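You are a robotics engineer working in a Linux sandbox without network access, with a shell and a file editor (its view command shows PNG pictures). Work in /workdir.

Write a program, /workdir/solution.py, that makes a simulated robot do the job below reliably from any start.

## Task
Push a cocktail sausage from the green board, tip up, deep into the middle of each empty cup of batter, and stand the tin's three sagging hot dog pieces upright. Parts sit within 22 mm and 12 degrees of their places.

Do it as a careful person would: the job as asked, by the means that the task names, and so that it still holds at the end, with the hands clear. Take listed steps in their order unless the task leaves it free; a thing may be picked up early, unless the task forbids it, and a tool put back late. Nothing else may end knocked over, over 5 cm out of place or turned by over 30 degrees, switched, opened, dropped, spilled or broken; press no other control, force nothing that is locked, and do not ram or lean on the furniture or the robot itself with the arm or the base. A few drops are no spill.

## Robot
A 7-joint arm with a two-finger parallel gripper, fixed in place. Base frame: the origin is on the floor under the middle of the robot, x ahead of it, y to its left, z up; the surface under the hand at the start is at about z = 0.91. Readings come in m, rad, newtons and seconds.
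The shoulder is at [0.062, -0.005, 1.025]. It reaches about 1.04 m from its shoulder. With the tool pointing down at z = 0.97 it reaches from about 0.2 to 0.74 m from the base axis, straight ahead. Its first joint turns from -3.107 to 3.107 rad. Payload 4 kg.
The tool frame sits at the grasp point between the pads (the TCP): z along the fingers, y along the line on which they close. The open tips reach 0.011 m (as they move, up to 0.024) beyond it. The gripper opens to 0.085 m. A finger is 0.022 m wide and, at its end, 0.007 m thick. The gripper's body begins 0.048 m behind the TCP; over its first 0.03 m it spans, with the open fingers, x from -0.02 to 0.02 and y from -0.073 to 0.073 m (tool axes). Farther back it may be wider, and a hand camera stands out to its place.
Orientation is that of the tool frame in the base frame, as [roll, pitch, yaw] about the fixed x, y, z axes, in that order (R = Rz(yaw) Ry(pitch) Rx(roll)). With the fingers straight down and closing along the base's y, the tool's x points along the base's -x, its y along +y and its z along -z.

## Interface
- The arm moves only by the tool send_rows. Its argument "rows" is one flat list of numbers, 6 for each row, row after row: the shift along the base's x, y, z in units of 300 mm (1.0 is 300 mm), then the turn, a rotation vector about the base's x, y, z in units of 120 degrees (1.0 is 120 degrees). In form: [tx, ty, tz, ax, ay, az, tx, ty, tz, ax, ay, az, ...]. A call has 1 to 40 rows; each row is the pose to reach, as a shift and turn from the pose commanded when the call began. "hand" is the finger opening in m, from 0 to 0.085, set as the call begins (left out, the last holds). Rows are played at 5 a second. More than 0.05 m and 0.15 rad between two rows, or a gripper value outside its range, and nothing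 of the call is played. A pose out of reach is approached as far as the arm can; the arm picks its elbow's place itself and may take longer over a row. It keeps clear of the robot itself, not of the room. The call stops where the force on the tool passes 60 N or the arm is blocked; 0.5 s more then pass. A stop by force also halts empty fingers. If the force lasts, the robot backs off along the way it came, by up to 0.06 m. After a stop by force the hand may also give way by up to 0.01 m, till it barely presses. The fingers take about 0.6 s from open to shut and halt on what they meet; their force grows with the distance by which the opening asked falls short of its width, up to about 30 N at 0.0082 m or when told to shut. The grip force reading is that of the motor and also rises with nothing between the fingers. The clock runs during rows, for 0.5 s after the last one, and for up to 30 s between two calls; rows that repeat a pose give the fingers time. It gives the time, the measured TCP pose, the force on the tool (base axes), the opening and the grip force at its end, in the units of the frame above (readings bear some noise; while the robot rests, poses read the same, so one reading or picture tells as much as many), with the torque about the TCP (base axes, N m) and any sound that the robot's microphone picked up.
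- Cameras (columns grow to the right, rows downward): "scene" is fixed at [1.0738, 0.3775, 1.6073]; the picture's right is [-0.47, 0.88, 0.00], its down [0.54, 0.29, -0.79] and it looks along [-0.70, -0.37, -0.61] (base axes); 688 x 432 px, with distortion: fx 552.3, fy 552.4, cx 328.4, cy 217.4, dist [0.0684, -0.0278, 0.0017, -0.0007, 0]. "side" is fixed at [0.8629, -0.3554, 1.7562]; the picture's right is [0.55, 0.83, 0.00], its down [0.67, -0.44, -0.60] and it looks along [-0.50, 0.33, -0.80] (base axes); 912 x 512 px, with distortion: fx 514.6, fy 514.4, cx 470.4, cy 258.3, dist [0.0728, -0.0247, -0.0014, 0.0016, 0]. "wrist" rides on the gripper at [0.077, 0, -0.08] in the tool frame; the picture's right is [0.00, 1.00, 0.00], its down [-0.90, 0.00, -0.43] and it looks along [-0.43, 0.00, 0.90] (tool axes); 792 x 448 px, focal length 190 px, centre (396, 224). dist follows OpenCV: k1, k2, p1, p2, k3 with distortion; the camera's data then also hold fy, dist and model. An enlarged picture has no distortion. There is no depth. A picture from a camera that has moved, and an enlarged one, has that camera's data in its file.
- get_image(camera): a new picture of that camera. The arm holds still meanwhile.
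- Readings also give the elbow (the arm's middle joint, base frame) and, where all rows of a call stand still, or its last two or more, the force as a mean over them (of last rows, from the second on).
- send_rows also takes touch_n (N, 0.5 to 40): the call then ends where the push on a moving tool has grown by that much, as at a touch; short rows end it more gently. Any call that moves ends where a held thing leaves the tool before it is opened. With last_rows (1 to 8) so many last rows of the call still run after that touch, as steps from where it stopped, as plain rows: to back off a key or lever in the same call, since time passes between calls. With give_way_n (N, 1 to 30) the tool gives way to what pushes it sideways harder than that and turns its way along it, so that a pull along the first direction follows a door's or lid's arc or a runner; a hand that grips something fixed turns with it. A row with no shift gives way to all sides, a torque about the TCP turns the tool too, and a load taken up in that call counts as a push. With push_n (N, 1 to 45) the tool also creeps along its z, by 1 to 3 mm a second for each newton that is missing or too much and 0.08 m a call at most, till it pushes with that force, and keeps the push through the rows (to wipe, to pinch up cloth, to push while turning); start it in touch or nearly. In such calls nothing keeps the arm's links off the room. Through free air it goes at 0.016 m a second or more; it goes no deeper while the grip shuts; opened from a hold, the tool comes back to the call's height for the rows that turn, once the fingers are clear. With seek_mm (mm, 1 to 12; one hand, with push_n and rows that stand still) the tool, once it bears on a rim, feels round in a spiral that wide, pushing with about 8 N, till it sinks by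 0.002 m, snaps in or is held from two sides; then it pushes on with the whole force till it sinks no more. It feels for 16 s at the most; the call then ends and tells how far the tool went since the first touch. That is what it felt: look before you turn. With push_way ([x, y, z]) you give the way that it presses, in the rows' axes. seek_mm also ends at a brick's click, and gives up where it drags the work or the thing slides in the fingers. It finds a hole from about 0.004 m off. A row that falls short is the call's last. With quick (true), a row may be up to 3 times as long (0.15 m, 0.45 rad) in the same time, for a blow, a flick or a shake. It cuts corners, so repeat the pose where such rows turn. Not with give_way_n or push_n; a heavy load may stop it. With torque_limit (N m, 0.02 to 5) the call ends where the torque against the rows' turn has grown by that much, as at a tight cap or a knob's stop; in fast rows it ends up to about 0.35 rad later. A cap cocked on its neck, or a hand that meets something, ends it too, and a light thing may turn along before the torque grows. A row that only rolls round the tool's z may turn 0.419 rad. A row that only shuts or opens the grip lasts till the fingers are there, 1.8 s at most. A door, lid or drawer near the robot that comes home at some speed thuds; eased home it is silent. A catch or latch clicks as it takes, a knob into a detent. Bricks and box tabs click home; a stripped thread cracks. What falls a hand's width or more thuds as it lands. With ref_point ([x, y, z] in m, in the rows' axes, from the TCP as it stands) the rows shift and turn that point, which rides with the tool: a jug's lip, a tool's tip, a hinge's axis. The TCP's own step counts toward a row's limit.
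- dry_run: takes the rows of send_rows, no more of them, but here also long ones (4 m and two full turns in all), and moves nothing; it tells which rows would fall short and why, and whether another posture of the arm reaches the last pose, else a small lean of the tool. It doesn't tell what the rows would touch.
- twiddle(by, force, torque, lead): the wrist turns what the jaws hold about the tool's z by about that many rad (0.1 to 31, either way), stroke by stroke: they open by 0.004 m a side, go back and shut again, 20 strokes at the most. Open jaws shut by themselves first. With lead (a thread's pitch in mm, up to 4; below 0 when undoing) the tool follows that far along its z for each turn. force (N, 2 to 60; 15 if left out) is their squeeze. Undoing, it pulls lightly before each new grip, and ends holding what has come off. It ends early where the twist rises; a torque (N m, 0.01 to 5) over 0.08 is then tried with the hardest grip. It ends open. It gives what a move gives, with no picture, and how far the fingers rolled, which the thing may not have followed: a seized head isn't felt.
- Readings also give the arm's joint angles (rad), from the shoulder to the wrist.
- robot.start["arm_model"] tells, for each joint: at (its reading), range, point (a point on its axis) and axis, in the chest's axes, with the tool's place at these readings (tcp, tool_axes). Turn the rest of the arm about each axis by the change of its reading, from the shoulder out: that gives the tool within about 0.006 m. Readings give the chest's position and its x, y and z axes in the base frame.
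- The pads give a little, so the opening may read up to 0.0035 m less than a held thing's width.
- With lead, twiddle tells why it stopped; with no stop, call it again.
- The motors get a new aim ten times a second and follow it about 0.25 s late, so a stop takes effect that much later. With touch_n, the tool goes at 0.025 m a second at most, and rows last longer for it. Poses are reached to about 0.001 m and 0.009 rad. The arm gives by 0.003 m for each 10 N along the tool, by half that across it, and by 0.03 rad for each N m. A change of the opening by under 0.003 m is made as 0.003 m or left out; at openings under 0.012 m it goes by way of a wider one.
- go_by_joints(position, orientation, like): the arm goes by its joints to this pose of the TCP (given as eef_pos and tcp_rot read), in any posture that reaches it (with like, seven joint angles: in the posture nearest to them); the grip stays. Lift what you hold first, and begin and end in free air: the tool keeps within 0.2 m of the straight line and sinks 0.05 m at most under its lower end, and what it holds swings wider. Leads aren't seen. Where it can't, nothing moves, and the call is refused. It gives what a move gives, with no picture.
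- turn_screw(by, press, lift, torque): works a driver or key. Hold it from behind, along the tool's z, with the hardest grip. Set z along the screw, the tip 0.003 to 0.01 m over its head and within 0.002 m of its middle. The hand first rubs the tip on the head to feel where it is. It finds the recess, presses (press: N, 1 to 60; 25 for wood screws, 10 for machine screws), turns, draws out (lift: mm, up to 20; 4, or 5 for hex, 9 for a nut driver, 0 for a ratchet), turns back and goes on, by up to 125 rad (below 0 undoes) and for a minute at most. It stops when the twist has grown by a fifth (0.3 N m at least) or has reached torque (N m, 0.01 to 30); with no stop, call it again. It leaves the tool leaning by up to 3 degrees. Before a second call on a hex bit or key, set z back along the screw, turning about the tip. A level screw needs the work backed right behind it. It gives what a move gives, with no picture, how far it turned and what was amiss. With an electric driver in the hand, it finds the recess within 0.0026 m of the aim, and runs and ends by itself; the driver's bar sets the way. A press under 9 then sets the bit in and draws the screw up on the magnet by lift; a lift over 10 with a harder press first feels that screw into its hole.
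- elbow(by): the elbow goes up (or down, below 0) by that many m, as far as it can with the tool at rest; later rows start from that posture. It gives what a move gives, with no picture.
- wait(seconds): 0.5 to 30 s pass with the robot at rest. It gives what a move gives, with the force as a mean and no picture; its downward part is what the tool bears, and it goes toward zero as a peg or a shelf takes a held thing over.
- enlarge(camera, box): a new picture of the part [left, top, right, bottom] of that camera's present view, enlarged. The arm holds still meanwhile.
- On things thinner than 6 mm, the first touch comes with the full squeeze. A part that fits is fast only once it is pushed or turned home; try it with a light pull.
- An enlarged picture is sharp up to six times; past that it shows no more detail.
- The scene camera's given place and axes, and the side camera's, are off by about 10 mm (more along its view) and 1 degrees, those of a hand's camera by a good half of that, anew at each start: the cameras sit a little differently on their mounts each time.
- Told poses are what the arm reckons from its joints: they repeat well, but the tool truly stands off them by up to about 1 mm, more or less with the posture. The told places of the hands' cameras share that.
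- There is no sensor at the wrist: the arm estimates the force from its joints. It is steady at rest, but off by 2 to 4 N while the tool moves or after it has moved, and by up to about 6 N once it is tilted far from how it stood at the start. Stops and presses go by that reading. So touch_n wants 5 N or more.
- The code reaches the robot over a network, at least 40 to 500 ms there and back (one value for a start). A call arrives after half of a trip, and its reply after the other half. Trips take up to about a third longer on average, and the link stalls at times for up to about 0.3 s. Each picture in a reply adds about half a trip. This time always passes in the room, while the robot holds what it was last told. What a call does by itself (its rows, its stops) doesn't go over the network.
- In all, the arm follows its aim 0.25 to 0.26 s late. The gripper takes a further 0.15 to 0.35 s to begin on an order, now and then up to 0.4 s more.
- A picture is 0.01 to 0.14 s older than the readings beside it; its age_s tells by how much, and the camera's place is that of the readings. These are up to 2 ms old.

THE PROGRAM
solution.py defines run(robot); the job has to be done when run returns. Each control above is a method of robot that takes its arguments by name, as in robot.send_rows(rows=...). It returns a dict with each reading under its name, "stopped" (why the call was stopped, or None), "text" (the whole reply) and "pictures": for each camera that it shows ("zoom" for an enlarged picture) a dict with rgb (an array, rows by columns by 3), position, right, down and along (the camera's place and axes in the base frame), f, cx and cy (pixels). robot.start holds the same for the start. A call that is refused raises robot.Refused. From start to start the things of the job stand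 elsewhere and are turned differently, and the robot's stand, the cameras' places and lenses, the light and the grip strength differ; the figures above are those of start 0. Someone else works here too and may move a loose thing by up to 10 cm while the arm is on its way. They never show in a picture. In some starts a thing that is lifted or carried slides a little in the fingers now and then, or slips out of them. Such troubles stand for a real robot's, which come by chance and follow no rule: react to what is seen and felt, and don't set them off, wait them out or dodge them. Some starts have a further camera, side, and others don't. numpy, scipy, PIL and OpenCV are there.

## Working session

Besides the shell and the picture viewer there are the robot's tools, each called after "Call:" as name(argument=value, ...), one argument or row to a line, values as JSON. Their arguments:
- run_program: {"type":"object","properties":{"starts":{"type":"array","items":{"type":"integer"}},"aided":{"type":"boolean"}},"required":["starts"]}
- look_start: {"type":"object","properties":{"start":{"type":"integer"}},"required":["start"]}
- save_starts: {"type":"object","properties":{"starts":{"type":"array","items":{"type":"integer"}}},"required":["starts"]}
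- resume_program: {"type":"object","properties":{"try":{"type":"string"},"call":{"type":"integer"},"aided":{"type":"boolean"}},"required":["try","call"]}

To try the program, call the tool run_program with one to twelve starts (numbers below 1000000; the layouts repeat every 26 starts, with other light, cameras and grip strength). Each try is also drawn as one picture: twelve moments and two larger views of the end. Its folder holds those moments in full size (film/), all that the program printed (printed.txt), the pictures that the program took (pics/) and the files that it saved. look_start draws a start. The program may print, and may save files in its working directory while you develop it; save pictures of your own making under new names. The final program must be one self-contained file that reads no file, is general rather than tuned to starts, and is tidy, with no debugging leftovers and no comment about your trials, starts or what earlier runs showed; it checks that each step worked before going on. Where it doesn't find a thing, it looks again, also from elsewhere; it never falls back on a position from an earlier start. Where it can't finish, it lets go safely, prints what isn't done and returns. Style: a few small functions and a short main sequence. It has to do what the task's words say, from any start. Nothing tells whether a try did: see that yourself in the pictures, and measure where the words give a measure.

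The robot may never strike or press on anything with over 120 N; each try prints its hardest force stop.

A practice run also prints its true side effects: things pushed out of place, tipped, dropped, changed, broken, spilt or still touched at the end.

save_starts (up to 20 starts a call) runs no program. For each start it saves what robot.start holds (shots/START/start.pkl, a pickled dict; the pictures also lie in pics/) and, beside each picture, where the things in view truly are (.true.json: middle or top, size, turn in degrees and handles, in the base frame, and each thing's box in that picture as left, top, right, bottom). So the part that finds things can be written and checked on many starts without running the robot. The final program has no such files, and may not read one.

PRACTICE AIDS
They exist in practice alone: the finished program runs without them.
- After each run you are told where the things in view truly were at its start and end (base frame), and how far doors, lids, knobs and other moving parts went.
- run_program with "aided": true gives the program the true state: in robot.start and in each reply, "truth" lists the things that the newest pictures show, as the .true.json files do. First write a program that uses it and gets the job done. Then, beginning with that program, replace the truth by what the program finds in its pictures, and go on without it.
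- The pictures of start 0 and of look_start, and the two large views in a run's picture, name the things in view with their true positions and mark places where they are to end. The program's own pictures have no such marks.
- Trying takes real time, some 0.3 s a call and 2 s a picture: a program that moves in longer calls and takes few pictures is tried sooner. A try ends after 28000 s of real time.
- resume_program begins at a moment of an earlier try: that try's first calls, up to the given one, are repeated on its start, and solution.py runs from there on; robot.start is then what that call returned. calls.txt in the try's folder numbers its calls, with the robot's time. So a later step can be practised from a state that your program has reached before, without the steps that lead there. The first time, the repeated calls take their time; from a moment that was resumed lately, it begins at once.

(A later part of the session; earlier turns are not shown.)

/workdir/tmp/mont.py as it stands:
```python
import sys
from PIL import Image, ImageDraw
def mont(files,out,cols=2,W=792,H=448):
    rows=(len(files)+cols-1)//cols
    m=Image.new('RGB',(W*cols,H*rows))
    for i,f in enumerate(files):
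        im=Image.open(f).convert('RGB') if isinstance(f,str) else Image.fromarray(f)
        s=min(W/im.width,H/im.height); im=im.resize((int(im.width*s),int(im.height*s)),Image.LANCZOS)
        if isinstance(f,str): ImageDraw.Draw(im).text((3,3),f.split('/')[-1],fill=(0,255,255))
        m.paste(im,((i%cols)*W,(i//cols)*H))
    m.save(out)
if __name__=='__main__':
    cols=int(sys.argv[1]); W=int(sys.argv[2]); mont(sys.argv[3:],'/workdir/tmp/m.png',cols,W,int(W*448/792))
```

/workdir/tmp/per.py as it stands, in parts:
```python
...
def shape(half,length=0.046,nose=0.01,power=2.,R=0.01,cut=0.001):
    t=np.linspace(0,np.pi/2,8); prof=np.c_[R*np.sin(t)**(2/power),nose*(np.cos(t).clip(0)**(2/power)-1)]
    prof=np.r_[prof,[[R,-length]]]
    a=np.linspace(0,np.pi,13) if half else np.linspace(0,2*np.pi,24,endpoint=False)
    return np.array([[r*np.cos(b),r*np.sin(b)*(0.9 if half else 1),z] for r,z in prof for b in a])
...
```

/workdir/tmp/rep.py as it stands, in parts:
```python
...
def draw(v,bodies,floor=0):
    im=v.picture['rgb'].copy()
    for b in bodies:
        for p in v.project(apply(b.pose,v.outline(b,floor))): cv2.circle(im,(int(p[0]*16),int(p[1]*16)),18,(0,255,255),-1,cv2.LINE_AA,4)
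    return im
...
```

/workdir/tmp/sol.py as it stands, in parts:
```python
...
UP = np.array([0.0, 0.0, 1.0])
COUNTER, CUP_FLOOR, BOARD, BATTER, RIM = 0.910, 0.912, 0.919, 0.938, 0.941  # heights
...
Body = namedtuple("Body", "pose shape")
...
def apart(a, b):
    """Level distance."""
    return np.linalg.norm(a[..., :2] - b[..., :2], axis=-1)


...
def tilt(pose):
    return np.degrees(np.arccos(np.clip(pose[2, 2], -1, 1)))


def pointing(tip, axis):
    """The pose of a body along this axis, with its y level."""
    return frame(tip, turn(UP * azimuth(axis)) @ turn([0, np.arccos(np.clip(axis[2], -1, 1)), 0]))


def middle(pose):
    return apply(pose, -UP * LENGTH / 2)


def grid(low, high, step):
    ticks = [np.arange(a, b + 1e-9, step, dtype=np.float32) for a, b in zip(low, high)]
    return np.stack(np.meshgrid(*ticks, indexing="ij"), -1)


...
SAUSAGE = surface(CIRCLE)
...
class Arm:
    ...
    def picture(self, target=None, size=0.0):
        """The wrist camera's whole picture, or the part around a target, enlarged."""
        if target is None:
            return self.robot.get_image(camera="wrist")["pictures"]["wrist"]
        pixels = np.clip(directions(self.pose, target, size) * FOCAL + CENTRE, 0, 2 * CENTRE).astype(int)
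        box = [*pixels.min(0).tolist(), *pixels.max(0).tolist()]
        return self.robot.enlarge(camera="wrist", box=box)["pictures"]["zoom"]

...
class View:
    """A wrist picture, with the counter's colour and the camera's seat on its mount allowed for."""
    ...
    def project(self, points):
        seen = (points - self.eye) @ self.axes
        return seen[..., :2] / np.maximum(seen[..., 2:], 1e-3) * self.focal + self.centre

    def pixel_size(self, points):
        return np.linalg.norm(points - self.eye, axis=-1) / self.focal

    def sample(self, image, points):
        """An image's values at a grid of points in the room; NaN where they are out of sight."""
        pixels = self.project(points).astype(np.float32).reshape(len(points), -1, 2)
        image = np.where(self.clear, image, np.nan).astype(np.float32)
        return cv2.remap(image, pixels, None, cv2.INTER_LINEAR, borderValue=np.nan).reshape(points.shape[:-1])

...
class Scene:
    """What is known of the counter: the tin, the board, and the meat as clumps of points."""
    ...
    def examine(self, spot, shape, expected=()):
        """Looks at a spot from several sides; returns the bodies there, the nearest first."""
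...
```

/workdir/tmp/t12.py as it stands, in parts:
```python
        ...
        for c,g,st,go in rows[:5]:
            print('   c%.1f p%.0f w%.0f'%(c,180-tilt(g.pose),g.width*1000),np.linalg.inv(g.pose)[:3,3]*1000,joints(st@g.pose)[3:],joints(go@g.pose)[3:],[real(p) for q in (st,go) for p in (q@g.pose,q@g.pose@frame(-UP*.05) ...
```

Call:
run_program(
  starts=[0,3,4,7,8,13],
  aided=true,
)

```text
start 0: the program ran to its end; ended at 575 s after 385 calls; force stops 0; side effects: none; picture: runs/014_start0/film.png
truly, at the start (base frame, m): cocktail sausage middle [0.337, -0.26, 0.933], turned 117.0 degrees; cocktail sausage middle [0.592, -0.119, 0.942], turned 134.0 degrees; cocktail sausage middle [0.519, -0.164, 0.942], turned -10.0 degrees; cocktail sausage middle [0.709, -0.19, 0.933], turned 136.0 degrees; cocktail sausage middle [0.6, -0.163, 0.942], turned 108.0 degrees; cocktail sausage middle [0.688, 0.108, 0.933], turned -56.0 degrees; cocktail sausage middle [0.66, -0.075, 0.933], turned -116.0 degrees; cocktail sausage middle [0.334, -0.057, 0.933], turned 31.0 degrees; cocktail sausage middle [0.647, 0.069, 0.933], turned 88.0 degrees; hot dog piece middle [0.365, 0.376, 0.94], turned -152.0 degrees; hot dog piece middle [0.441, 0.377, 0.944], turned 142.0 degrees; hot dog piece middle [0.454, 0.273, 0.942], turned 174.0 degrees; hot dog piece middle [0.422, 0.064, 0.92], turned -164.0 degrees; hot dog piece middle [0.464, 0.309, 0.943], turned 8.0 degrees; hot dog piece middle [0.445, 0.055, 0.921], turned 16.0 degrees; hot dog piece middle [0.458, 0.053, 0.921], turned 17.0 degrees
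truly, at the end (base frame, m): cocktail sausage middle [0.572, 0.255, 0.964], turned 112.0 degrees; cocktail sausage middle [0.469, 0.03, 0.941], turned 107.0 degrees; cocktail sausage middle [0.425, -0.001, 0.929], turned -101.0 degrees; cocktail sausage middle [0.709, -0.19, 0.933], turned 136.0 degrees; cocktail sausage middle [0.611, 0.22, 0.947], turned 108.0 degrees; cocktail sausage middle [0.688, 0.108, 0.933], turned -56.0 degrees; cocktail sausage middle [0.66, -0.075, 0.933], turned -116.0 degrees; cocktail sausage middle [0.392, -0.025, 0.938], turned 48.0 degrees; cocktail sausage middle [0.477, 0.106, 0.925], turned -113.0 degrees; hot dog piece middle [0.365, 0.376, 0.94], turned -152.0 degrees; hot dog piece middle [0.441, 0.377, 0.944], turned 142.0 degrees; hot dog piece middle [0.454, 0.273, 0.942], turned 174.0 degrees; hot dog piece middle [0.464, 0.309, 0.943], turned 8.0 degrees; muffin tin middle [0.5, 0.3, 0.925], turned 0.0 degrees; hot dog piece middle [0.467, 0.401, 0.945], turned -14.0 degrees; hot dog piece middle [0.383, 0.399, 0.941], turned 0.0 degrees
0 [0.47 0.05] [0.423, -0.007, 0.928] 110
1 [0.6  0.26] [0.611, 0.22, 0.947] 8
2 [0.47 0.07] [0.469, 0.03, 0.941] 90
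3 [0.6  0.32] [0.572, 0.255, 0.964] 0
4 [0.44 0.  ] [0.425, -0.001, 0.929] 114
5 [0.39 0.2 ] [0.477, 0.106, 0.925] 92

start 3: the program ran to its end; ended at 557 s after 388 calls; force stops 0; side effects: none; picture: runs/014_start3/film.png
truly, at the start (base frame, m): cocktail sausage middle [0.545, 0.14, 0.942], turned -157.0 degrees; cocktail sausage middle [0.53, -0.019, 0.933], turned -133.0 degrees; cocktail sausage middle [0.713, 0.386, 0.933], turned -91.0 degrees; cocktail sausage middle [0.554, 0.401, 0.933], turned -20.0 degrees; cocktail sausage middle [0.406, 0.093, 0.933], turned 56.0 degrees; cocktail sausage middle [0.63, 0.354, 0.933], turned 177.0 degrees; cocktail sausage middle [0.64, 0.18, 0.942], turned -43.0 degrees; cocktail sausage middle [0.641, 0.24, 0.942], turned 2.0 degrees; cocktail sausage middle [0.468, 0.537, 0.933], turned 14.0 degrees; hot dog piece middle [0.063, 0.453, 0.94], turned -107.0 degrees; hot dog piece middle [0.116, 0.507, 0.944], turned -173.0 degrees; hot dog piece middle [0.199, 0.443, 0.942], turned -141.0 degrees; prep board middle [0.545, 0.157, 0.914], turned 45.0 degrees; hot dog piece middle [0.378, 0.244, 0.919], turned 61.0 degrees; hot dog piece middle [0.4, 0.253, 0.921], turned -119.0 degrees; hot dog piece middle [0.411, 0.262, 0.921], turned -119.0 degrees
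truly, at the end (base frame, m): cocktail sausage middle [0.424, 0.224, 0.924], turned -86.0 degrees; cocktail sausage middle [0.402, 0.453, 0.933], turned -108.0 degrees; cocktail sausage middle [0.713, 0.386, 0.933], turned -91.0 degrees; cocktail sausage middle [0.554, 0.401, 0.933], turned -20.0 degrees; cocktail sausage middle [0.395, 0.152, 0.929], turned -101.0 degrees; cocktail sausage middle [0.63, 0.354, 0.933], turned 177.0 degrees; cocktail sausage middle [0.235, 0.468, 0.964], turned -49.0 degrees; cocktail sausage middle [0.459, 0.26, 0.925], turned 78.0 degrees; cocktail sausage middle [0.299, 0.452, 0.941], turned 143.0 degrees; hot dog piece middle [0.063, 0.453, 0.94], turned -107.0 degrees; hot dog piece middle [0.116, 0.507, 0.944], turned -173.0 degrees; hot dog piece middle [0.199, 0.443, 0.942], turned -141.0 degrees; hot dog piece middle [0.18, 0.476, 0.943], turned 53.0 degrees; hot dog piece middle [0.118, 0.543, 0.945], turned 31.0 degrees; muffin tin middle [0.212, 0.495, 0.925], turned 45.0 degrees; hot dog piece middle [0.06, 0.483, 0.941], turned 45.0 degrees
truly, parts that move: dial turns from 0 (shut) to 355 (open) degrees: 0 at the start, 0 to 0 on the way, 0 at the end
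0 [0.37 0.25] [0.424, 0.224, 0.924] 89
1 [0.2 0.5] [0.235, 0.468, 0.964] 0
2 [0.39 0.27] [0.459, 0.26, 0.925] 87
3 [0.24 0.48] [0.299, 0.452, 0.941] 78
4 [0.41 0.27] [0.395, 0.152, 0.929] 136
5 [0.36 0.54] [0.402, 0.453, 0.933] 0

start 4: the program ran to its end; ended at 657 s after 389 calls; force stops 0; side effects: none; picture: runs/014_start4/film.png
truly, at the start (base frame, m): cocktail sausage middle [0.589, 0.056, 0.933], turned 52.0 degrees; cocktail sausage middle [0.552, 0.234, 0.942], turned 156.0 degrees; cocktail sausage middle [0.603, 0.255, 0.942], turned -164.0 degrees; cocktail sausage middle [0.445, 0.102, 0.933], turned -86.0 degrees; cocktail sausage middle [0.549, 0.163, 0.942], turned 178.0 degrees; cocktail sausage middle [0.504, 0.574, 0.933], turned -18.0 degrees; cocktail sausage middle [0.578, 0.012, 0.933], turned 56.0 degrees; cocktail sausage middle [0.709, 0.453, 0.933], turned 164.0 degrees; cocktail sausage middle [0.635, 0.425, 0.933], turned -177.0 degrees; hot dog piece middle [0.098, 0.489, 0.94], turned -107.0 degrees; hot dog piece middle [0.151, 0.543, 0.944], turned -173.0 degrees; hot dog piece middle [0.234, 0.479, 0.942], turned -141.0 degrees; hot dog piece middle [0.095, 0.518, 0.941], turned 45.0 degrees; hot dog piece middle [0.216, 0.511, 0.943], turned 53.0 degrees; muffin tin middle [0.247, 0.531, 0.925], turned 45.0 degrees; hot dog piece middle [0.153, 0.578, 0.945], turned 31.0 degrees
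truly, at the end (base frame, m): cocktail sausage middle [0.589, 0.056, 0.933], turned 52.0 degrees; cocktail sausage middle [0.338, 0.498, 0.938], turned 130.0 degrees; cocktail sausage middle [0.425, 0.319, 0.942], turned 177.0 degrees; cocktail sausage middle [0.28, 0.436, 0.939], turned -135.0 degrees; cocktail sausage middle [0.478, 0.296, 0.93], turned -161.0 degrees; cocktail sausage middle [0.38, 0.401, 0.926], turned -116.0 degrees; cocktail sausage middle [0.213, 0.441, 0.964], turned 50.0 degrees; cocktail sausage middle [0.709, 0.453, 0.933], turned 164.0 degrees; cocktail sausage middle [0.635, 0.425, 0.933], turned -177.0 degrees; hot dog piece middle [0.098, 0.489, 0.94], turned -107.0 degrees; hot dog piece middle [0.151, 0.543, 0.944], turned -173.0 degrees; hot dog piece middle [0.233, 0.479, 0.941], turned -142.0 degrees; hot dog piece middle [0.216, 0.511, 0.943], turned 53.0 degrees; hot dog piece middle [0.153, 0.578, 0.945], turned 31.0 degrees; hot dog piece middle [0.095, 0.518, 0.941], turned 45.0 degrees; muffin tin middle [0.247, 0.531, 0.925], turned 45.0 degrees
0 [0.49 0.33] [0.479, 0.296, 0.932] 70
1 [0.27 0.52] [0.338, 0.498, 0.938] 85
2 [0.38 0.36] [0.425, 0.319, 0.942] 72
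3 [0.2  0.53] [0.28, 0.436, 0.939] 100
4 [0.4  0.36] [0.38, 0.401, 0.926] 94
5 [0.17 0.49] [0.213, 0.441, 0.964] 0

start 7: the program ran to its end; ended at 547 s after 370 calls; force stops 0; side effects: none; picture: runs/014_start7/film.png
truly, at the start (base frame, m): cocktail sausage middle [0.461, 0.161, 0.942], turned 145.0 degrees; cocktail sausage middle [0.644, 0.421, 0.933], turned 148.0 degrees; cocktail sausage middle [0.443, 0.196, 0.942], turned 114.0 degrees; cocktail sausage middle [0.49, 0.126, 0.942], turned -62.0 degrees; cocktail sausage middle [0.473, 0.435, 0.933], turned -176.0 degrees; cocktail sausage middle [0.589, 0.234, 0.942], turned -63.0 degrees; cocktail sausage middle [0.471, 0.019, 0.933], turned 139.0 degrees; cocktail sausage middle [0.736, 0.345, 0.933], turned -100.0 degrees; cocktail sausage middle [0.647, 0.312, 0.933], turned -166.0 degrees; hot dog piece middle [0.028, 0.489, 0.94], turned -107.0 degrees; hot dog piece middle [0.08, 0.543, 0.944], turned -173.0 degrees; hot dog piece middle [0.164, 0.479, 0.942], turned -141.0 degrees; hot dog piece middle [0.145, 0.511, 0.943], turned 53.0 degrees; hot dog piece middle [0.024, 0.518, 0.941], turned 45.0 degrees; muffin tin middle [0.177, 0.531, 0.925], turned 45.0 degrees; hot dog piece middle [0.082, 0.579, 0.945], turned 31.0 degrees
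truly, at the end (base frame, m): cocktail sausage middle [0.269, 0.458, 0.964], turned 147.0 degrees; cocktail sausage middle [0.644, 0.421, 0.933], turned 148.0 degrees; cocktail sausage middle [0.393, 0.261, 0.924], turned 135.0 degrees; cocktail sausage middle [0.425, 0.311, 0.937], turned -63.0 degrees; cocktail sausage middle [0.359, 0.484, 0.92], turned -126.0 degrees; cocktail sausage middle [0.408, 0.474, 0.933], turned -74.0 degrees; cocktail sausage middle [0.407, 0.298, 0.931], turned -143.0 degrees; cocktail sausage middle [0.736, 0.345, 0.933], turned -100.0 degrees; cocktail sausage middle [0.647, 0.312, 0.933], turned -166.0 degrees; hot dog piece middle [0.028, 0.489, 0.94], turned -107.0 degrees; hot dog piece middle [0.08, 0.543, 0.944], turned -173.0 degrees; hot dog piece middle [0.164, 0.479, 0.942], turned -141.0 degrees; hot dog piece middle [0.145, 0.511, 0.943], turned 53.0 degrees; hot dog piece middle [0.082, 0.579, 0.945], turned 31.0 degrees; muffin tin middle [0.177, 0.531, 0.925], turned 45.0 degrees; hot dog piece middle [0.024, 0.518, 0.941], turned 45.0 degrees
0 [0.4  0.32] [0.395, 0.261, 0.924] 90
1 [0.24 0.5 ] [0.269, 0.458, 0.964] 0
2 [0.41 0.35] [0.425, 0.31, 0.937] 0
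mishap the arm fell short
4 [0.42 0.33] [0.407, 0.298, 0.931] 70
5 [0.3  0.51] [0.359, 0.484, 0.92] 90

start 8: the program ran to its end; ended at 622 s after 385 calls; force stops 0; side effects: none; picture: runs/014_start8/film.png
truly, at the start (base frame, m): cocktail sausage middle [0.652, -0.325, 0.933], turned 109.0 degrees; cocktail sausage middle [0.42, -0.216, 0.942], turned -173.0 degrees; cocktail sausage middle [0.618, -0.075, 0.933], turned 93.0 degrees; cocktail sausage middle [0.655, -0.221, 0.933], turned 157.0 degrees; cocktail sausage middle [0.693, -0.281, 0.933], turned -63.0 degrees; cocktail sausage middle [0.321, -0.233, 0.942], turned 67.0 degrees; cocktail sausage middle [0.33, -0.356, 0.933], turned 173.0 degrees; cocktail sausage middle [0.498, -0.257, 0.942], turned -85.0 degrees; cocktail sausage middle [0.695, -0.048, 0.933], turned 179.0 degrees; hot dog piece middle [0.315, 0.276, 0.94], turned -152.0 degrees; hot dog piece middle [0.391, 0.277, 0.944], turned 142.0 degrees; hot dog piece middle [0.404, 0.173, 0.942], turned 174.0 degrees; hot dog piece middle [0.414, 0.209, 0.943], turned 8.0 degrees; muffin tin middle [0.45, 0.2, 0.925], turned 0.0 degrees; hot dog piece middle [0.372, -0.036, 0.92], turned -164.0 degrees; hot dog piece middle [0.395, -0.045, 0.921], turned 16.0 degrees
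truly, at the end (base frame, m): cocktail sausage middle [0.448, -0.125, 0.932], turned 132.0 degrees; cocktail sausage middle [0.403, 0.111, 0.944], turned -174.0 degrees; cocktail sausage middle [0.618, -0.075, 0.933], turned 93.0 degrees; cocktail sausage middle [0.479, 0.003, 0.933], turned -149.0 degrees; cocktail sausage middle [0.693, -0.281, 0.933], turned -63.0 degrees; cocktail sausage middle [0.47, -0.131, 0.937], turned 61.0 degrees; cocktail sausage middle [0.503, 0.153, 0.964], turned 176.0 degrees; cocktail sausage middle [0.415, -0.049, 0.953], turned -76.0 degrees; cocktail sausage middle [0.695, -0.048, 0.933], turned 179.0 degrees; hot dog piece middle [0.315, 0.276, 0.94], turned -152.0 degrees; hot dog piece middle [0.391, 0.277, 0.944], turned 142.0 degrees; hot dog piece middle [0.404, 0.173, 0.942], turned 174.0 degrees; hot dog piece middle [0.414, 0.209, 0.943], turned 8.0 degrees; hot dog piece middle [0.417, 0.301, 0.945], turned -14.0 degrees; muffin tin middle [0.45, 0.2, 0.925], turned 0.0 degrees; hot dog piece middle [0.333, 0.299, 0.941], turned 0.0 degrees
truly, parts that move: dial turns from 0 (shut) to 355 (open) degrees: 0 at the start, 0 to 0 on the way, 0 at the end
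0 [ 0.5  -0.11] [0.469, -0.131, 0.937] 0
1 [0.4  0.15] [0.403, 0.111, 0.944] 1
2 [ 0.4  -0.01] [0.415, -0.049, 0.953] 6
3 [0.52 0.21] [0.503, 0.153, 0.964] 0
4 [ 0.41 -0.11] [0.448, -0.125, 0.932] 67
5 [0.45 0.1 ] [0.479, 0.003, 0.933] 81

start 13: the program ran to its end; ended at 652 s after 388 calls; force stops 0; side effects: none; picture: runs/014_start13/film.png
truly, at the start (base frame, m): cocktail sausage middle [0.392, 0.216, 0.942], turned -58.0 degrees; cocktail sausage middle [0.509, 0.567, 0.933], turned 113.0 degrees; cocktail sausage middle [0.393, 0.09, 0.933], turned -95.0 degrees; cocktail sausage middle [0.455, 0.439, 0.933], turned -3.0 degrees; cocktail sausage middle [0.545, 0.442, 0.933], turned -107.0 degrees; cocktail sausage middle [0.484, 0.315, 0.942], turned -13.0 degrees; cocktail sausage middle [0.567, 0.295, 0.942], turned -113.0 degrees; cocktail sausage middle [0.537, 0.224, 0.942], turned -148.0 degrees; cocktail sausage middle [0.399, 0.519, 0.933], turned 173.0 degrees; hot dog piece middle [-0.008, 0.524, 0.94], turned -107.0 degrees; hot dog piece middle [0.045, 0.578, 0.944], turned -173.0 degrees; hot dog piece middle [0.128, 0.514, 0.942], turned -141.0 degrees; hot dog piece middle [0.253, 0.344, 0.92], turned -119.0 degrees; hot dog piece middle [0.276, 0.353, 0.921], turned 61.0 degrees; hot dog piece middle [0.287, 0.361, 0.921], turned 62.0 degrees; hot dog piece middle [0.291, 0.373, 0.921], turned 62.0 degrees
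truly, at the end (base frame, m): cocktail sausage middle [0.44, 0.242, 0.929], turned 38.0 degrees; cocktail sausage middle [0.509, 0.567, 0.933], turned 113.0 degrees; cocktail sausage middle [0.365, 0.293, 0.939], turned -143.0 degrees; cocktail sausage middle [0.455, 0.439, 0.933], turned -3.0 degrees; cocktail sausage middle [0.545, 0.442, 0.933], turned -107.0 degrees; cocktail sausage middle [0.155, 0.487, 0.954], turned -32.0 degrees; cocktail sausage middle [0.125, 0.49, 0.961], turned 47.0 degrees; cocktail sausage middle [0.351, 0.299, 0.924], turned -58.0 degrees; cocktail sausage middle [0.233, 0.533, 0.936], turned -151.0 degrees; hot dog piece middle [-0.008, 0.524, 0.94], turned -107.0 degrees; hot dog piece middle [0.045, 0.578, 0.944], turned -173.0 degrees; hot dog piece middle [0.129, 0.515, 0.942], turned -140.0 degrees; hot dog piece middle [0.11, 0.546, 0.943], turned 53.0 degrees; muffin tin middle [0.141, 0.566, 0.925], turned 45.0 degrees; hot dog piece middle [0.047, 0.614, 0.945], turned 31.0 degrees; hot dog piece middle [-0.011, 0.553, 0.941], turned 45.0 degrees
truly, parts that move: dial turns from 0 (shut) to 355 (open) degrees: 0 at the start, 0 to 0 on the way, 0 at the end
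0 [0.38 0.32] [0.44, 0.242, 0.929] 90
1 [0.16 0.48] [0.154, 0.488, 0.955] 9
2 [0.28 0.33] [0.353, 0.296, 0.924] 90
3 [0.07 0.52] [0.126, 0.49, 0.962] 56
4 [0.36 0.32] [0.365, 0.293, 0.939] 58
5 [0.22 0.51] [0.233, 0.533, 0.936] 73
```

```bash
cd /workdir && cat > tmp/dl.py <<'EOF'
import sys,pickle; sys.path.insert(0,'/workdir/tmp')
from sol import *
import sol
from PIL import Image
np.set_printoptions(precision=2,suppress=True,linewidth=190)
STARTS=(0,3,4,7,8,13)
def load(s): return pickle.load(open(f'/workdir/runs/014_start{s}/log.pkl','rb'))
def views(l): return [View(p,l['white'],l['mount']) for p in l['pics']]
def sheet(ims,cols,w=300,name='m'):
    h=int(w*.8); o=[]
    for im in ims:
        k=min(w/im.shape[1],h/im.shape[0]); t=cv2.resize(im,None,fx=k,fy=k,interpolation=cv2.INTER_AREA); c=np.zeros((h,w,3),np.uint8); c[:t.shape[0],:t.shape[1]]=t[:h,:w]; o.append(c)
    o+=[np.zeros((h,w,3),np.uint8)]*(-len(o)%cols)
    Image.fromarray(np.vstack([np.hstack(o[i:i+cols]) for i in range(0,len(o),cols)])).save(f'/workdir/tmp/{name}.png')
def crop(v,p,r=0.045,im=None):
    im=v.picture['rgb'] if im is None else im
    c=v.project(p); n=int(r/v.pixel_size(p)); return cv2.getRectSubPix(im,(int(2.5*n),2*n),(float(c[0]),float(c[1])))
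if __name__=='__main__':
    ims=[]
    for s in STARTS:
        for l in load(s):
            if l['tag']=='drop' and l['k']%2==int(sys.argv[1]): ims+=[crop(v,np.array(l['t']['centre']),0.04) for v in views(l)[0:4:2]]
    sheet(ims,6,260)
EOF
python3 tmp/dl.py 0
```

```text
(no output)
```

View /workdir/tmp/m.png

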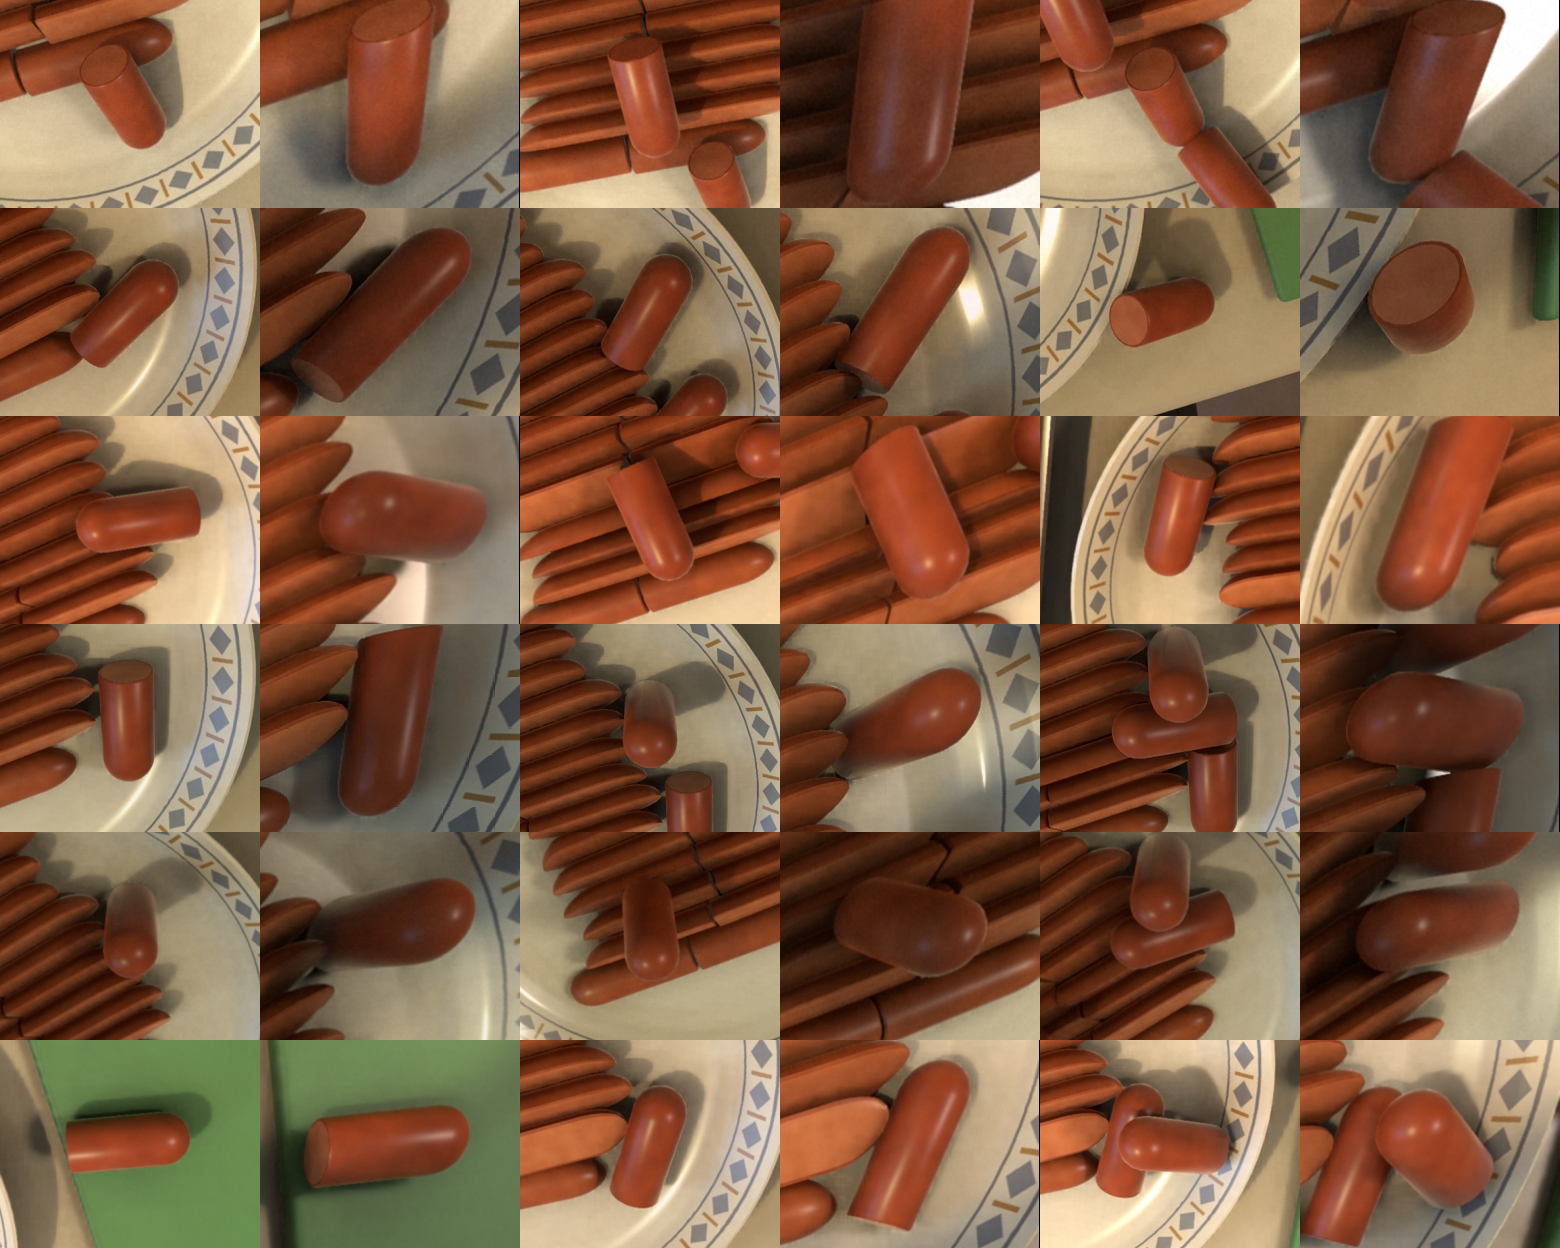

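```bash
cd /workdir && cat > tmp/t16.py <<'EOF'
from dl import *
ims=[]
for s,k in ((0,1),(4,1),(8,1),(3,0)):
    P=[l for l in load(s) if l['tag']=='plate']; a,b=views(P[k]),views(P[k+1])
    for i in (0,2,4):
        d=b[i].colour-a[i].colour; print(s,i,np.round(np.median(d.reshape(-1,3),0),3),np.abs(a[i].eye-b[i].eye).max().round(4),a[i].focal,b[i].focal,a[i].centre,b[i].centre)
        d-=np.median(d.reshape(-1,3),0)
        ims+=[b[i].picture['rgb'],np.uint8(np.clip(128+400*d,0,255))]
sheet(ims,6,270)
EOF
cd tmp && python3 t16.py
```

```text
0 0 [-0.04 -0.04 -0.04] 0.0023 670.2 675.6 [383.2 380.5] [383.1 379.9]
0 2 [0.02 0.02 0.02] 0.0014 519.0 522.2 [ 70.4 518.5] [ 72.6 519. ]
0 4 [0.05 0.06 0.06] 0.0014 567.5 567.5 [792.7 456.5] [794.2 459.4]
4 0 [-0.02 -0.02 -0.02] 0.0015 591.1 587.0 [407.9 441.3] [407.9 441.3]
4 2 [-0.14 -0.14 -0.14] 0.0006 563.7 567.5 [101.8 503.9] [ 99.8 504.2]
4 4 [-0.19 -0.19 -0.2 ] 0.0014 625.9 621.3 [807.3 401.4] [805.9 405. ]
8 0 [0.03 0.04 0.04] 0.0008 675.6 670.2 [274.6 404.8] [275.6 405.2]
8 2 [0.11 0.12 0.12] 0.0008 542.2 542.2 [-56.8 501.7] [-58.2 501.7]
8 4 [0.05 0.05 0.05] 0.0005 503.7 503.7 [795.8 500.5] [793.1 500.5]
3 0 [0.03 0.03 0.03] 0.001 640.0 640.0 [454.4 403.7] [454.4 407.1]
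3 2 [-0.03 -0.03 -0.03] 0.0011 525.4 519.0 [ 69.2 516.6] [ 71.8 515.8]
3 4 [-0.03 -0.03 -0.03] 0.0007 567.5 567.5 [803.2 456.5] [798.7 456.5]
```

View /workdir/tmp/m.png

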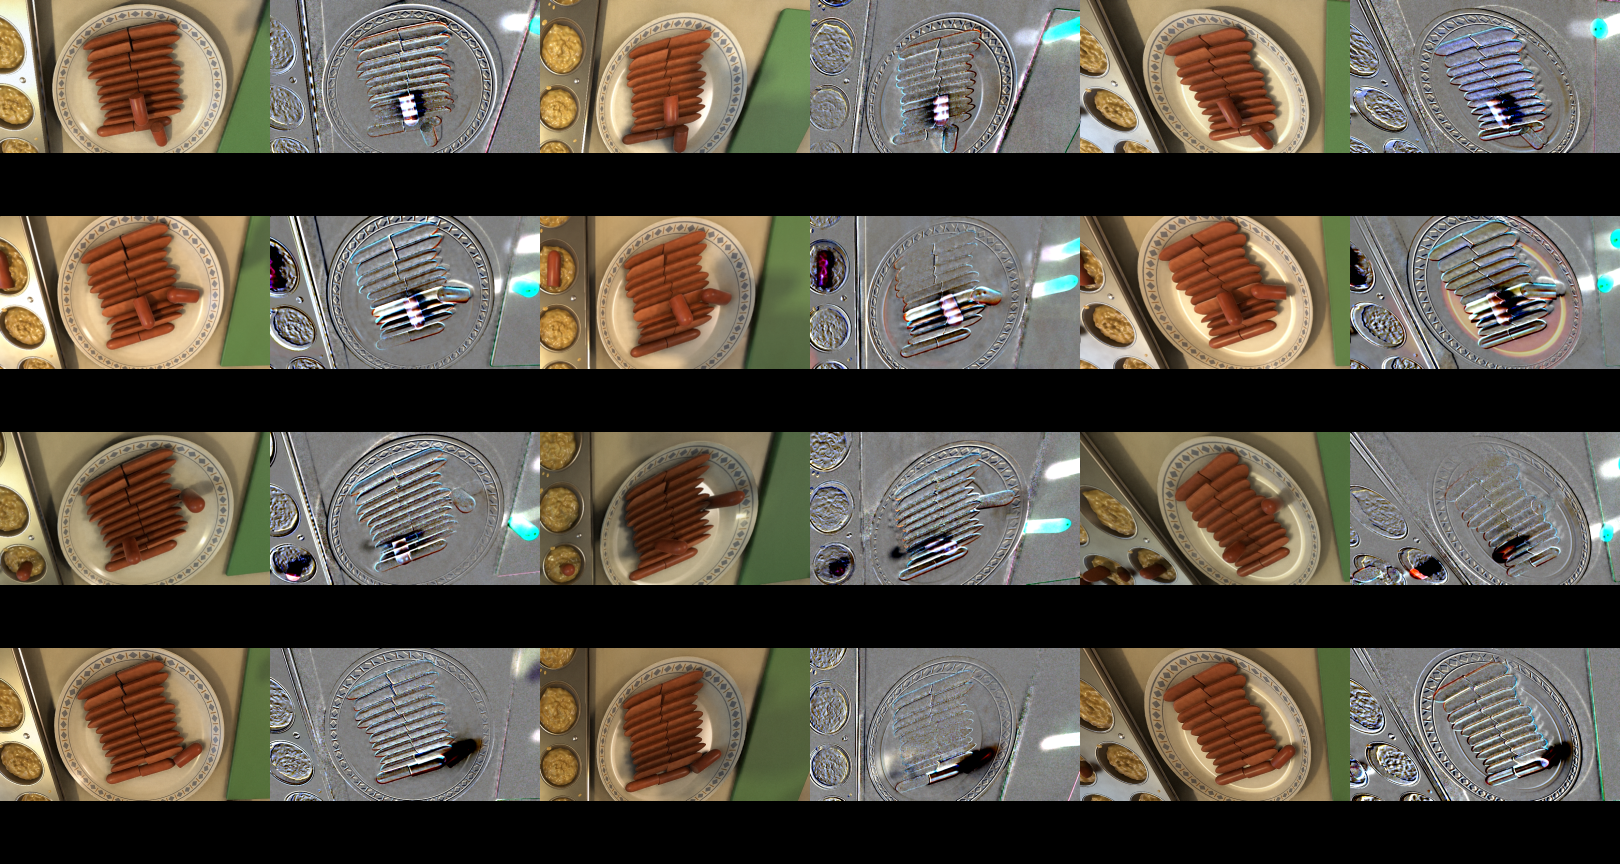

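```bash
cd /workdir && cat > tmp/t17.py <<'EOF'
from dl import *
from rep import draw
class A:
    def __init__(s,p): s.p=list(p)
    def look(s,*a): return s.p.pop(0)
ims=[]
for s in STARTS:
    for l in load(s):
        if l['tag']=='drop' and l['k']%2==1:
            sc=Scene.__new__(Scene); sc.tin,sc.white,sc.mount=l['tin'],l['white'],l['mount']; sc.arm=A([l['pics'][i] for i in (0,2,3)]); sc.finished={}
            errs=[]; d0=sol.distinct
            def d(f): errs[:]=sorted(round(float(x[0]),2) for x in f)[:5]; return d0(f)
            sol.distinct=d; B=sc.examine(l['spot'],SAUSAGE); sol.distinct=d0
            t=l['t']; c=np.array(t['centre'])
            print(s,l['k'],t['tilt'],c[2],errs,[(1000*(middle(b.pose)-c),round(tilt(b.pose))) for b in B])
            ims+=[crop(v,c,0.045,draw(v,B)) for v in views(l)[0:3:2]]
sheet(ims,6,260)
EOF
cd tmp && python3 t17.py
```

```text
0 1 8 0.947 [0.3, 0.3, 0.34, 0.34] [(array([-0.26,  1.34,  1.5 ]), 7)]
0 3 0 0.964 [0.2, 0.2, 0.21, 0.22, 0.26] [(array([-0.12,  1.05,  1.63]), 1), (array([ 38.16, -33.92, -15.27]), 8)]
0 5 92 0.925 [1.49, 1.53, 1.53, 1.64, 1.66] []
3 1 0 0.964 [0.18, 0.18, 0.24, 0.25, 0.52] [(array([0.04, 0.67, 0.54]), 0), (array([-36.08, -22.78, -20.59]), 37)]
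3 3 78 0.941 [0.3, 0.3, 0.47, 0.48, 0.49] [(array([ 0.47,  0.52, -1.24]), 79)]
3 5 0 0.933 [0.28, 0.3, 0.31, 0.34] [(array([0.47, 1.5 , 0.04]), 0)]
4 1 85 0.938 [0.22, 0.23, 0.53, 0.53, 1.0] [(array([ 0.77, -1.74,  0.79]), 85)]
4 3 100 0.939 [0.2, 0.22, 0.47, 0.51, 0.52] [(array([-0.19, -1.31,  1.99]), 100), (array([-46.55,  41.62,   5.22]), 43)]
4 5 0 0.964 [0.32, 0.32, 0.35, 0.36, 0.43] [(array([ 0.89, -1.71,  1.02]), 1), (array([ 20.21,  37.5 , -19.06]), 50)]
7 1 0 0.964 [0.19, 0.19, 0.24, 0.25] [(array([-0.46,  0.44,  0.91]), 1)]
7 5 90 0.92 [0.2, 0.21, 0.26, 0.27, 0.32] [(array([0.32, 0.65, 0.  ]), 90), (array([  9.41,   3.53, -16.97]), 147), (array([48.92, -9.27, 12.95]), 0)]
8 1 1 0.944 [0.35, 0.36, 0.39, 0.4] [(array([ 1.28, -0.17,  1.93]), 1)]
8 3 0 0.964 [0.23, 0.23, 0.25, 0.25] [(array([1.63, 0.51, 1.01]), 1)]
8 5 81 0.933 [1.4, 1.44, 1.59, 1.59] []
13 1 9 0.955 [0.36, 0.38, 0.39, 0.42, 0.69] [(array([ 0.17, -0.12,  1.12]), 8), (array([-24.09,  25.4 , -16.93]), 41)]
13 3 56 0.962 [0.64, 0.93, 0.94, 0.94, 1.03] [(array([0.34, 0.08, 1.34]), 56)]
13 5 73 0.936 [0.19, 0.2, 0.46, 0.47, 0.63] [(array([-0.63, -0.64,  0.96]), 74), (array([ -4.5 ,   3.53, -14.33]), 160)]
```

View /workdir/tmp/m.png

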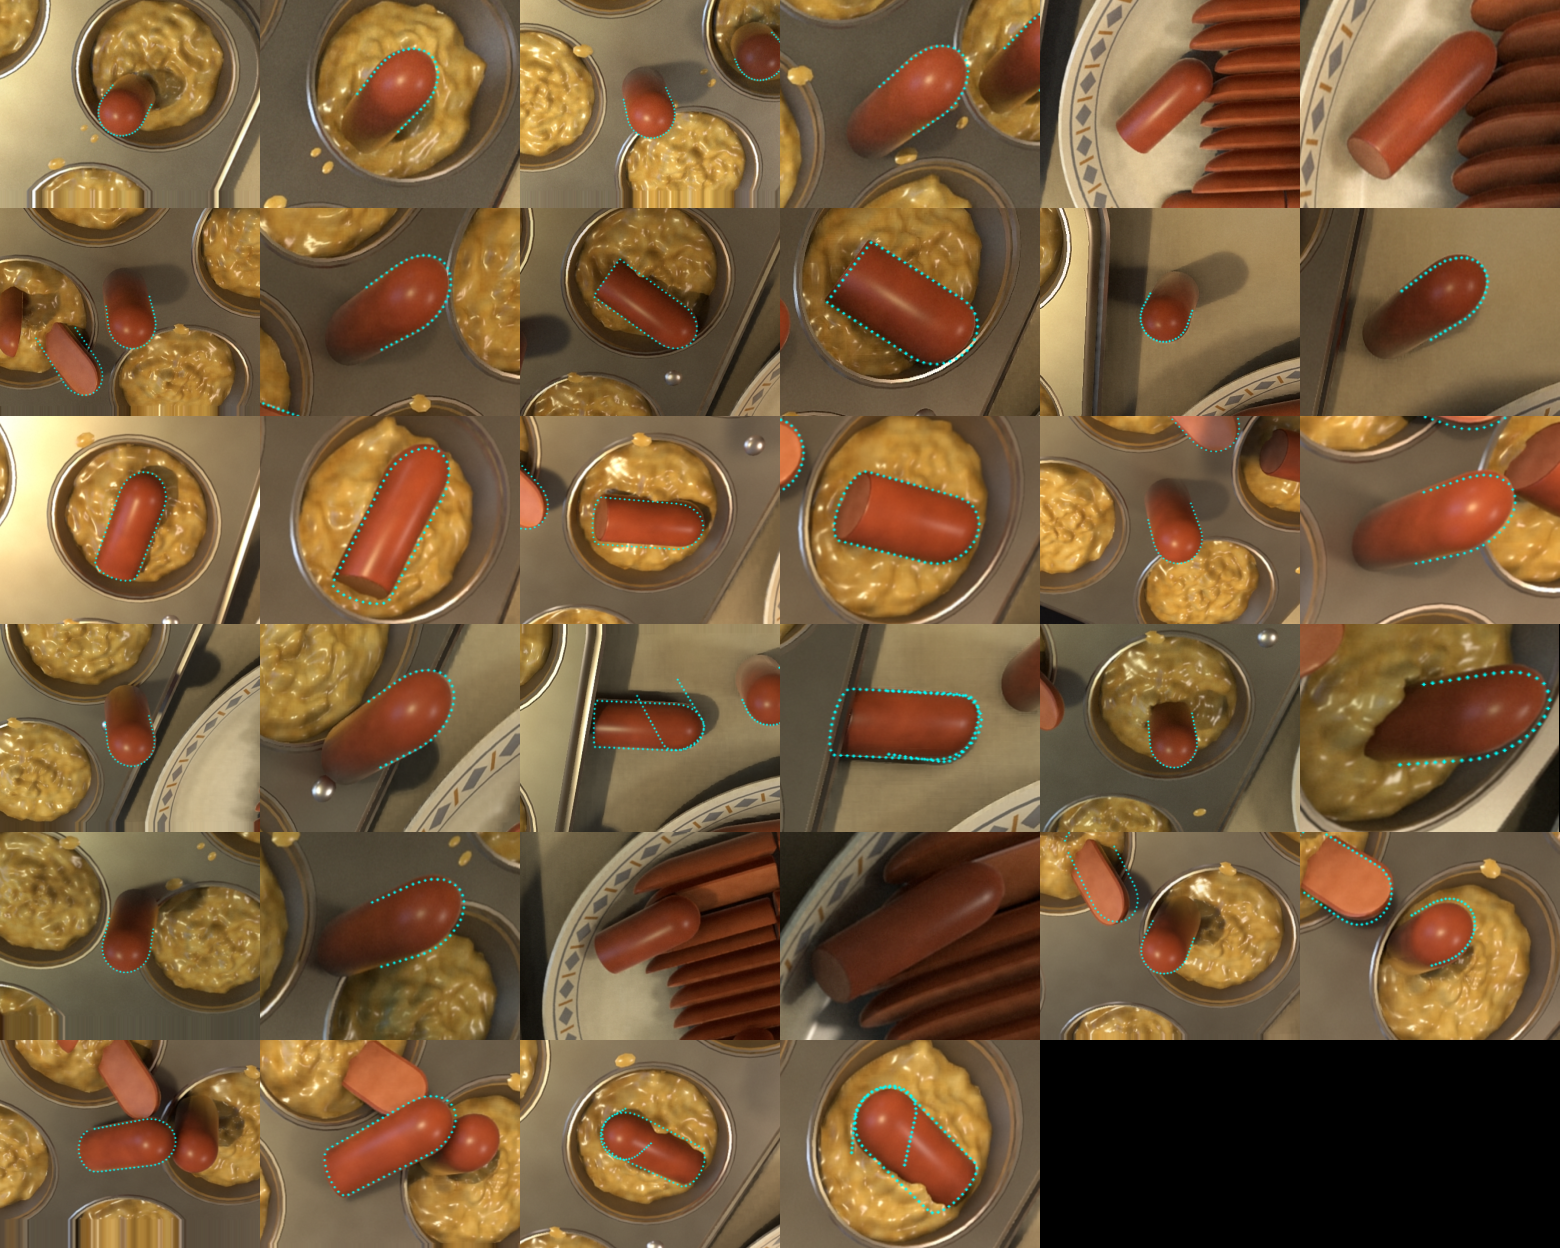

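```bash
cd /workdir && cat > tmp/t18.py <<'EOF'
from dl import *
from rep import draw
import time
EPS=float(sys.argv[1]) if len(sys.argv)>1 else 0.01
SIG=float(sys.argv[2]) if len(sys.argv)>2 else 1.0
def edges(v):
    if not hasattr(v,'E'):
        dy,dx=np.gradient(cv2.GaussianBlur(v.colour,(0,0),SIG),axis=(0,1))
        e=((dx+1j*dy)**2).mean(2)/((dx**2+dy**2).mean(2)+EPS**2)
        v.E=np.dstack([e.real,e.imag]).astype(np.float32)
    return v.E
def unit(v): return v/np.linalg.norm(v,axis=-1,keepdims=True)
ARC=np.linspace(0,np.pi,9)[:,None]; R=0.0097
def match(views,noses,axes,length=0.0355):
    total=0
    for v in views:
        sight=unit(noses-v.eye); u=unit(np.cross(axes,sight)); w=np.cross(sight,u); m=np.cross(u,axes); m*=-np.sign((m*w).sum(1,keepdims=True)) 
        u,w,m,a,n=(x[:,None] for x in (u,w,m,axes,noses))
        t=np.linspace(0,length,8)[1:-1,None]
        if length: P=np.concatenate([n+R*(np.cos(ARC)*u+np.sin(ARC)*w),n-R*u-t*a,n-length*a+R*(-np.cos(ARC[::2])*u+np.sin(ARC[::2])*m),n+R*u-t[::-1]*a],1)
        else: P=np.concatenate([n+s*R*(np.cos(ARC[1:])*u+np.sin(ARC[1:])*w) for s in (1,-1)],1)
        px=v.project(P).astype(np.float32); T=(np.roll(px,1,1)-np.roll(px,-1,1))@[1,1j]
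        E=np.concatenate([cv2.remap(edges(v),p,None,cv2.INTER_LINEAR) for p in np.array_split(px,len(px)//30000+1)])@[1,1j]
        total=total-(E*np.conj(T/abs(T))**2).real.mean(1)
    return total/len(views)
def search(views,spot,span=0.1):
    G=grid([*spot[:2]-span,0.921],[*spot[:2]+span,0.968],0.002)
    red=sum(v.sample(v.redness,G)>0.19 for v in views)>=len(views)-1
    red=ndimage.binary_erosion(red,iterations=2,border_value=1)
    S=np.zeros(red.shape); S[red]=match(views,G[red],np.tile(UP,(red.sum(),1)),0)
    peaks=(S==ndimage.maximum_filter(S,3))&red; o=np.argsort(-S[peaks])[:40]; C=G[peaks][o]
    rng=np.random.default_rng(0); D=unit(rng.normal(size=(400,3)))
    N=np.repeat(C,len(D),0); A=np.tile(D,(len(C),1))
    for k in range(8):
        sc=match(views,N,A)-(np.minimum(N[:,2]-R,N[:,2]-0.0355*A[:,2]-R*np.hypot(A[:,0],A[:,1]))<COUNTER)
        o=np.argsort(-sc)[:60]; best=(sc[o[0]],N[o[0]],A[o[0]])
        N=np.repeat(N[o],40,0); A=np.repeat(A[o],40,0); N=N+rng.normal(size=N.shape)*0.001*0.75**k; A=unit(A+rng.normal(size=A.shape)*0.08*0.75**k)
    return best,C,S[peaks].max()
if __name__=='__main__':
  ims=[]
  for s in STARTS:
    for k,l in enumerate([l for l in load(s) if l['tag']=='plate']):
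        V=views(l); t0=time.time(); (sc,n,a),C,s1=search(V,l['plate']); pose=pointing(n+0.0105*a,a)
        T=[t for t in l['truth'] if t['name']=='cocktail sausage' and apart(np.array(t['centre']),l['plate'])<0.115]
        t=min(T,key=lambda t:np.linalg.norm(t['centre']-middle(pose))) if T else None
        print(s,k,len(T),'score %.2f s1 %.2f'%(sc,s1),'tilt %.0f'%tilt(pose),middle(pose)[2].round(3),t and (t['tilt'],1000*(middle(pose)-t['centre'])),'%.1fs'%(time.time()-t0),flush=True)
        ims.append(crop(V[0],middle(pose),0.05,draw(V[0],[Body(pose,SAUSAGE)])))
  sheet(ims,8,200)
EOF
cd tmp && python3 t18.py
```

```text
0 0 0 score 0.67 s1 0.33 tilt 84 0.926 None 1.1s
0 1 1 score 0.84 s1 0.54 tilt 109 0.928 (110, array([-0.97,  0.51, -0.07])) 1.0s
0 2 2 score 0.83 s1 0.54 tilt 110 0.928 (110, array([-0.93,  0.72,  0.14])) 1.0s
0 3 2 score 0.75 s1 0.35 tilt 89 0.941 (90, array([ 0.09,  1.32, -0.08])) 1.0s
3 0 0 score 0.65 s1 0.34 tilt 85 0.927 None 1.0s
3 1 1 score 0.86 s1 0.54 tilt 89 0.923 (89, array([-0.38,  0.75, -0.51])) 1.1s
3 2 2 score 0.86 s1 0.52 tilt 86 0.923 (87, array([ 0.53,  1.08, -1.75])) 1.2s
3 3 2 score 0.83 s1 0.49 tilt 91 0.922 (90, array([ 1.05,  0.65, -1.8 ])) 1.1s
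4 0 0 score 0.64 s1 0.32 tilt 84 0.929 None 1.1s
4 1 1 score 0.70 s1 0.42 tilt 63 0.934 (70, array([ 1.87, -1.78,  1.88])) 1.1s
4 2 2 score 0.78 s1 0.44 tilt 71 0.932 (74, array([ 0.52, -2.66,  2.1 ])) 1.2s
4 3 3 score 0.82 s1 0.51 tilt 95 0.925 (94, array([ 0.04, -2.63, -0.66])) 1.2s
7 0 0 score 0.65 s1 0.28 tilt 88 0.926 None 1.0s
7 1 1 score 0.90 s1 0.51 tilt 90 0.923 (90, array([-0.59,  0.09, -0.95])) 1.1s
7 2 2 score 0.88 s1 0.70 tilt 88 0.923 (90, array([-0.2 ,  0.42, -1.04])) 1.1s
7 3 3 score 0.80 s1 0.70 tilt 102 0.926 (90, array([ 1.16, -0.37,  1.61])) 1.1s
8 0 0 score 0.66 s1 0.28 tilt 85 0.925 None 1.0s
8 1 1 score 0.69 s1 0.58 tilt 2 0.936 (0, array([ 1.66, -0.77, -0.72])) 1.0s
8 2 2 score 0.73 s1 0.64 tilt 3 0.937 (0, array([ 1.52, -1.09,  0.11])) 1.1s
8 3 3 score 0.71 s1 0.60 tilt 4 0.937 (0, array([0.64, 0.25, 0.32])) 1.1s
13 0 0 score 0.63 s1 0.35 tilt 92 0.93 None 1.1s
13 1 0 score 0.66 s1 0.31 tilt 89 0.926 None 1.0s
13 2 1 score 0.89 s1 0.51 tilt 89 0.924 (90, array([ 0.75, -0.02,  0.43])) 1.1s
13 3 2 score 0.78 s1 0.44 tilt 59 0.94 (58, array([-0.33,  0.04,  0.53])) 1.0s
```

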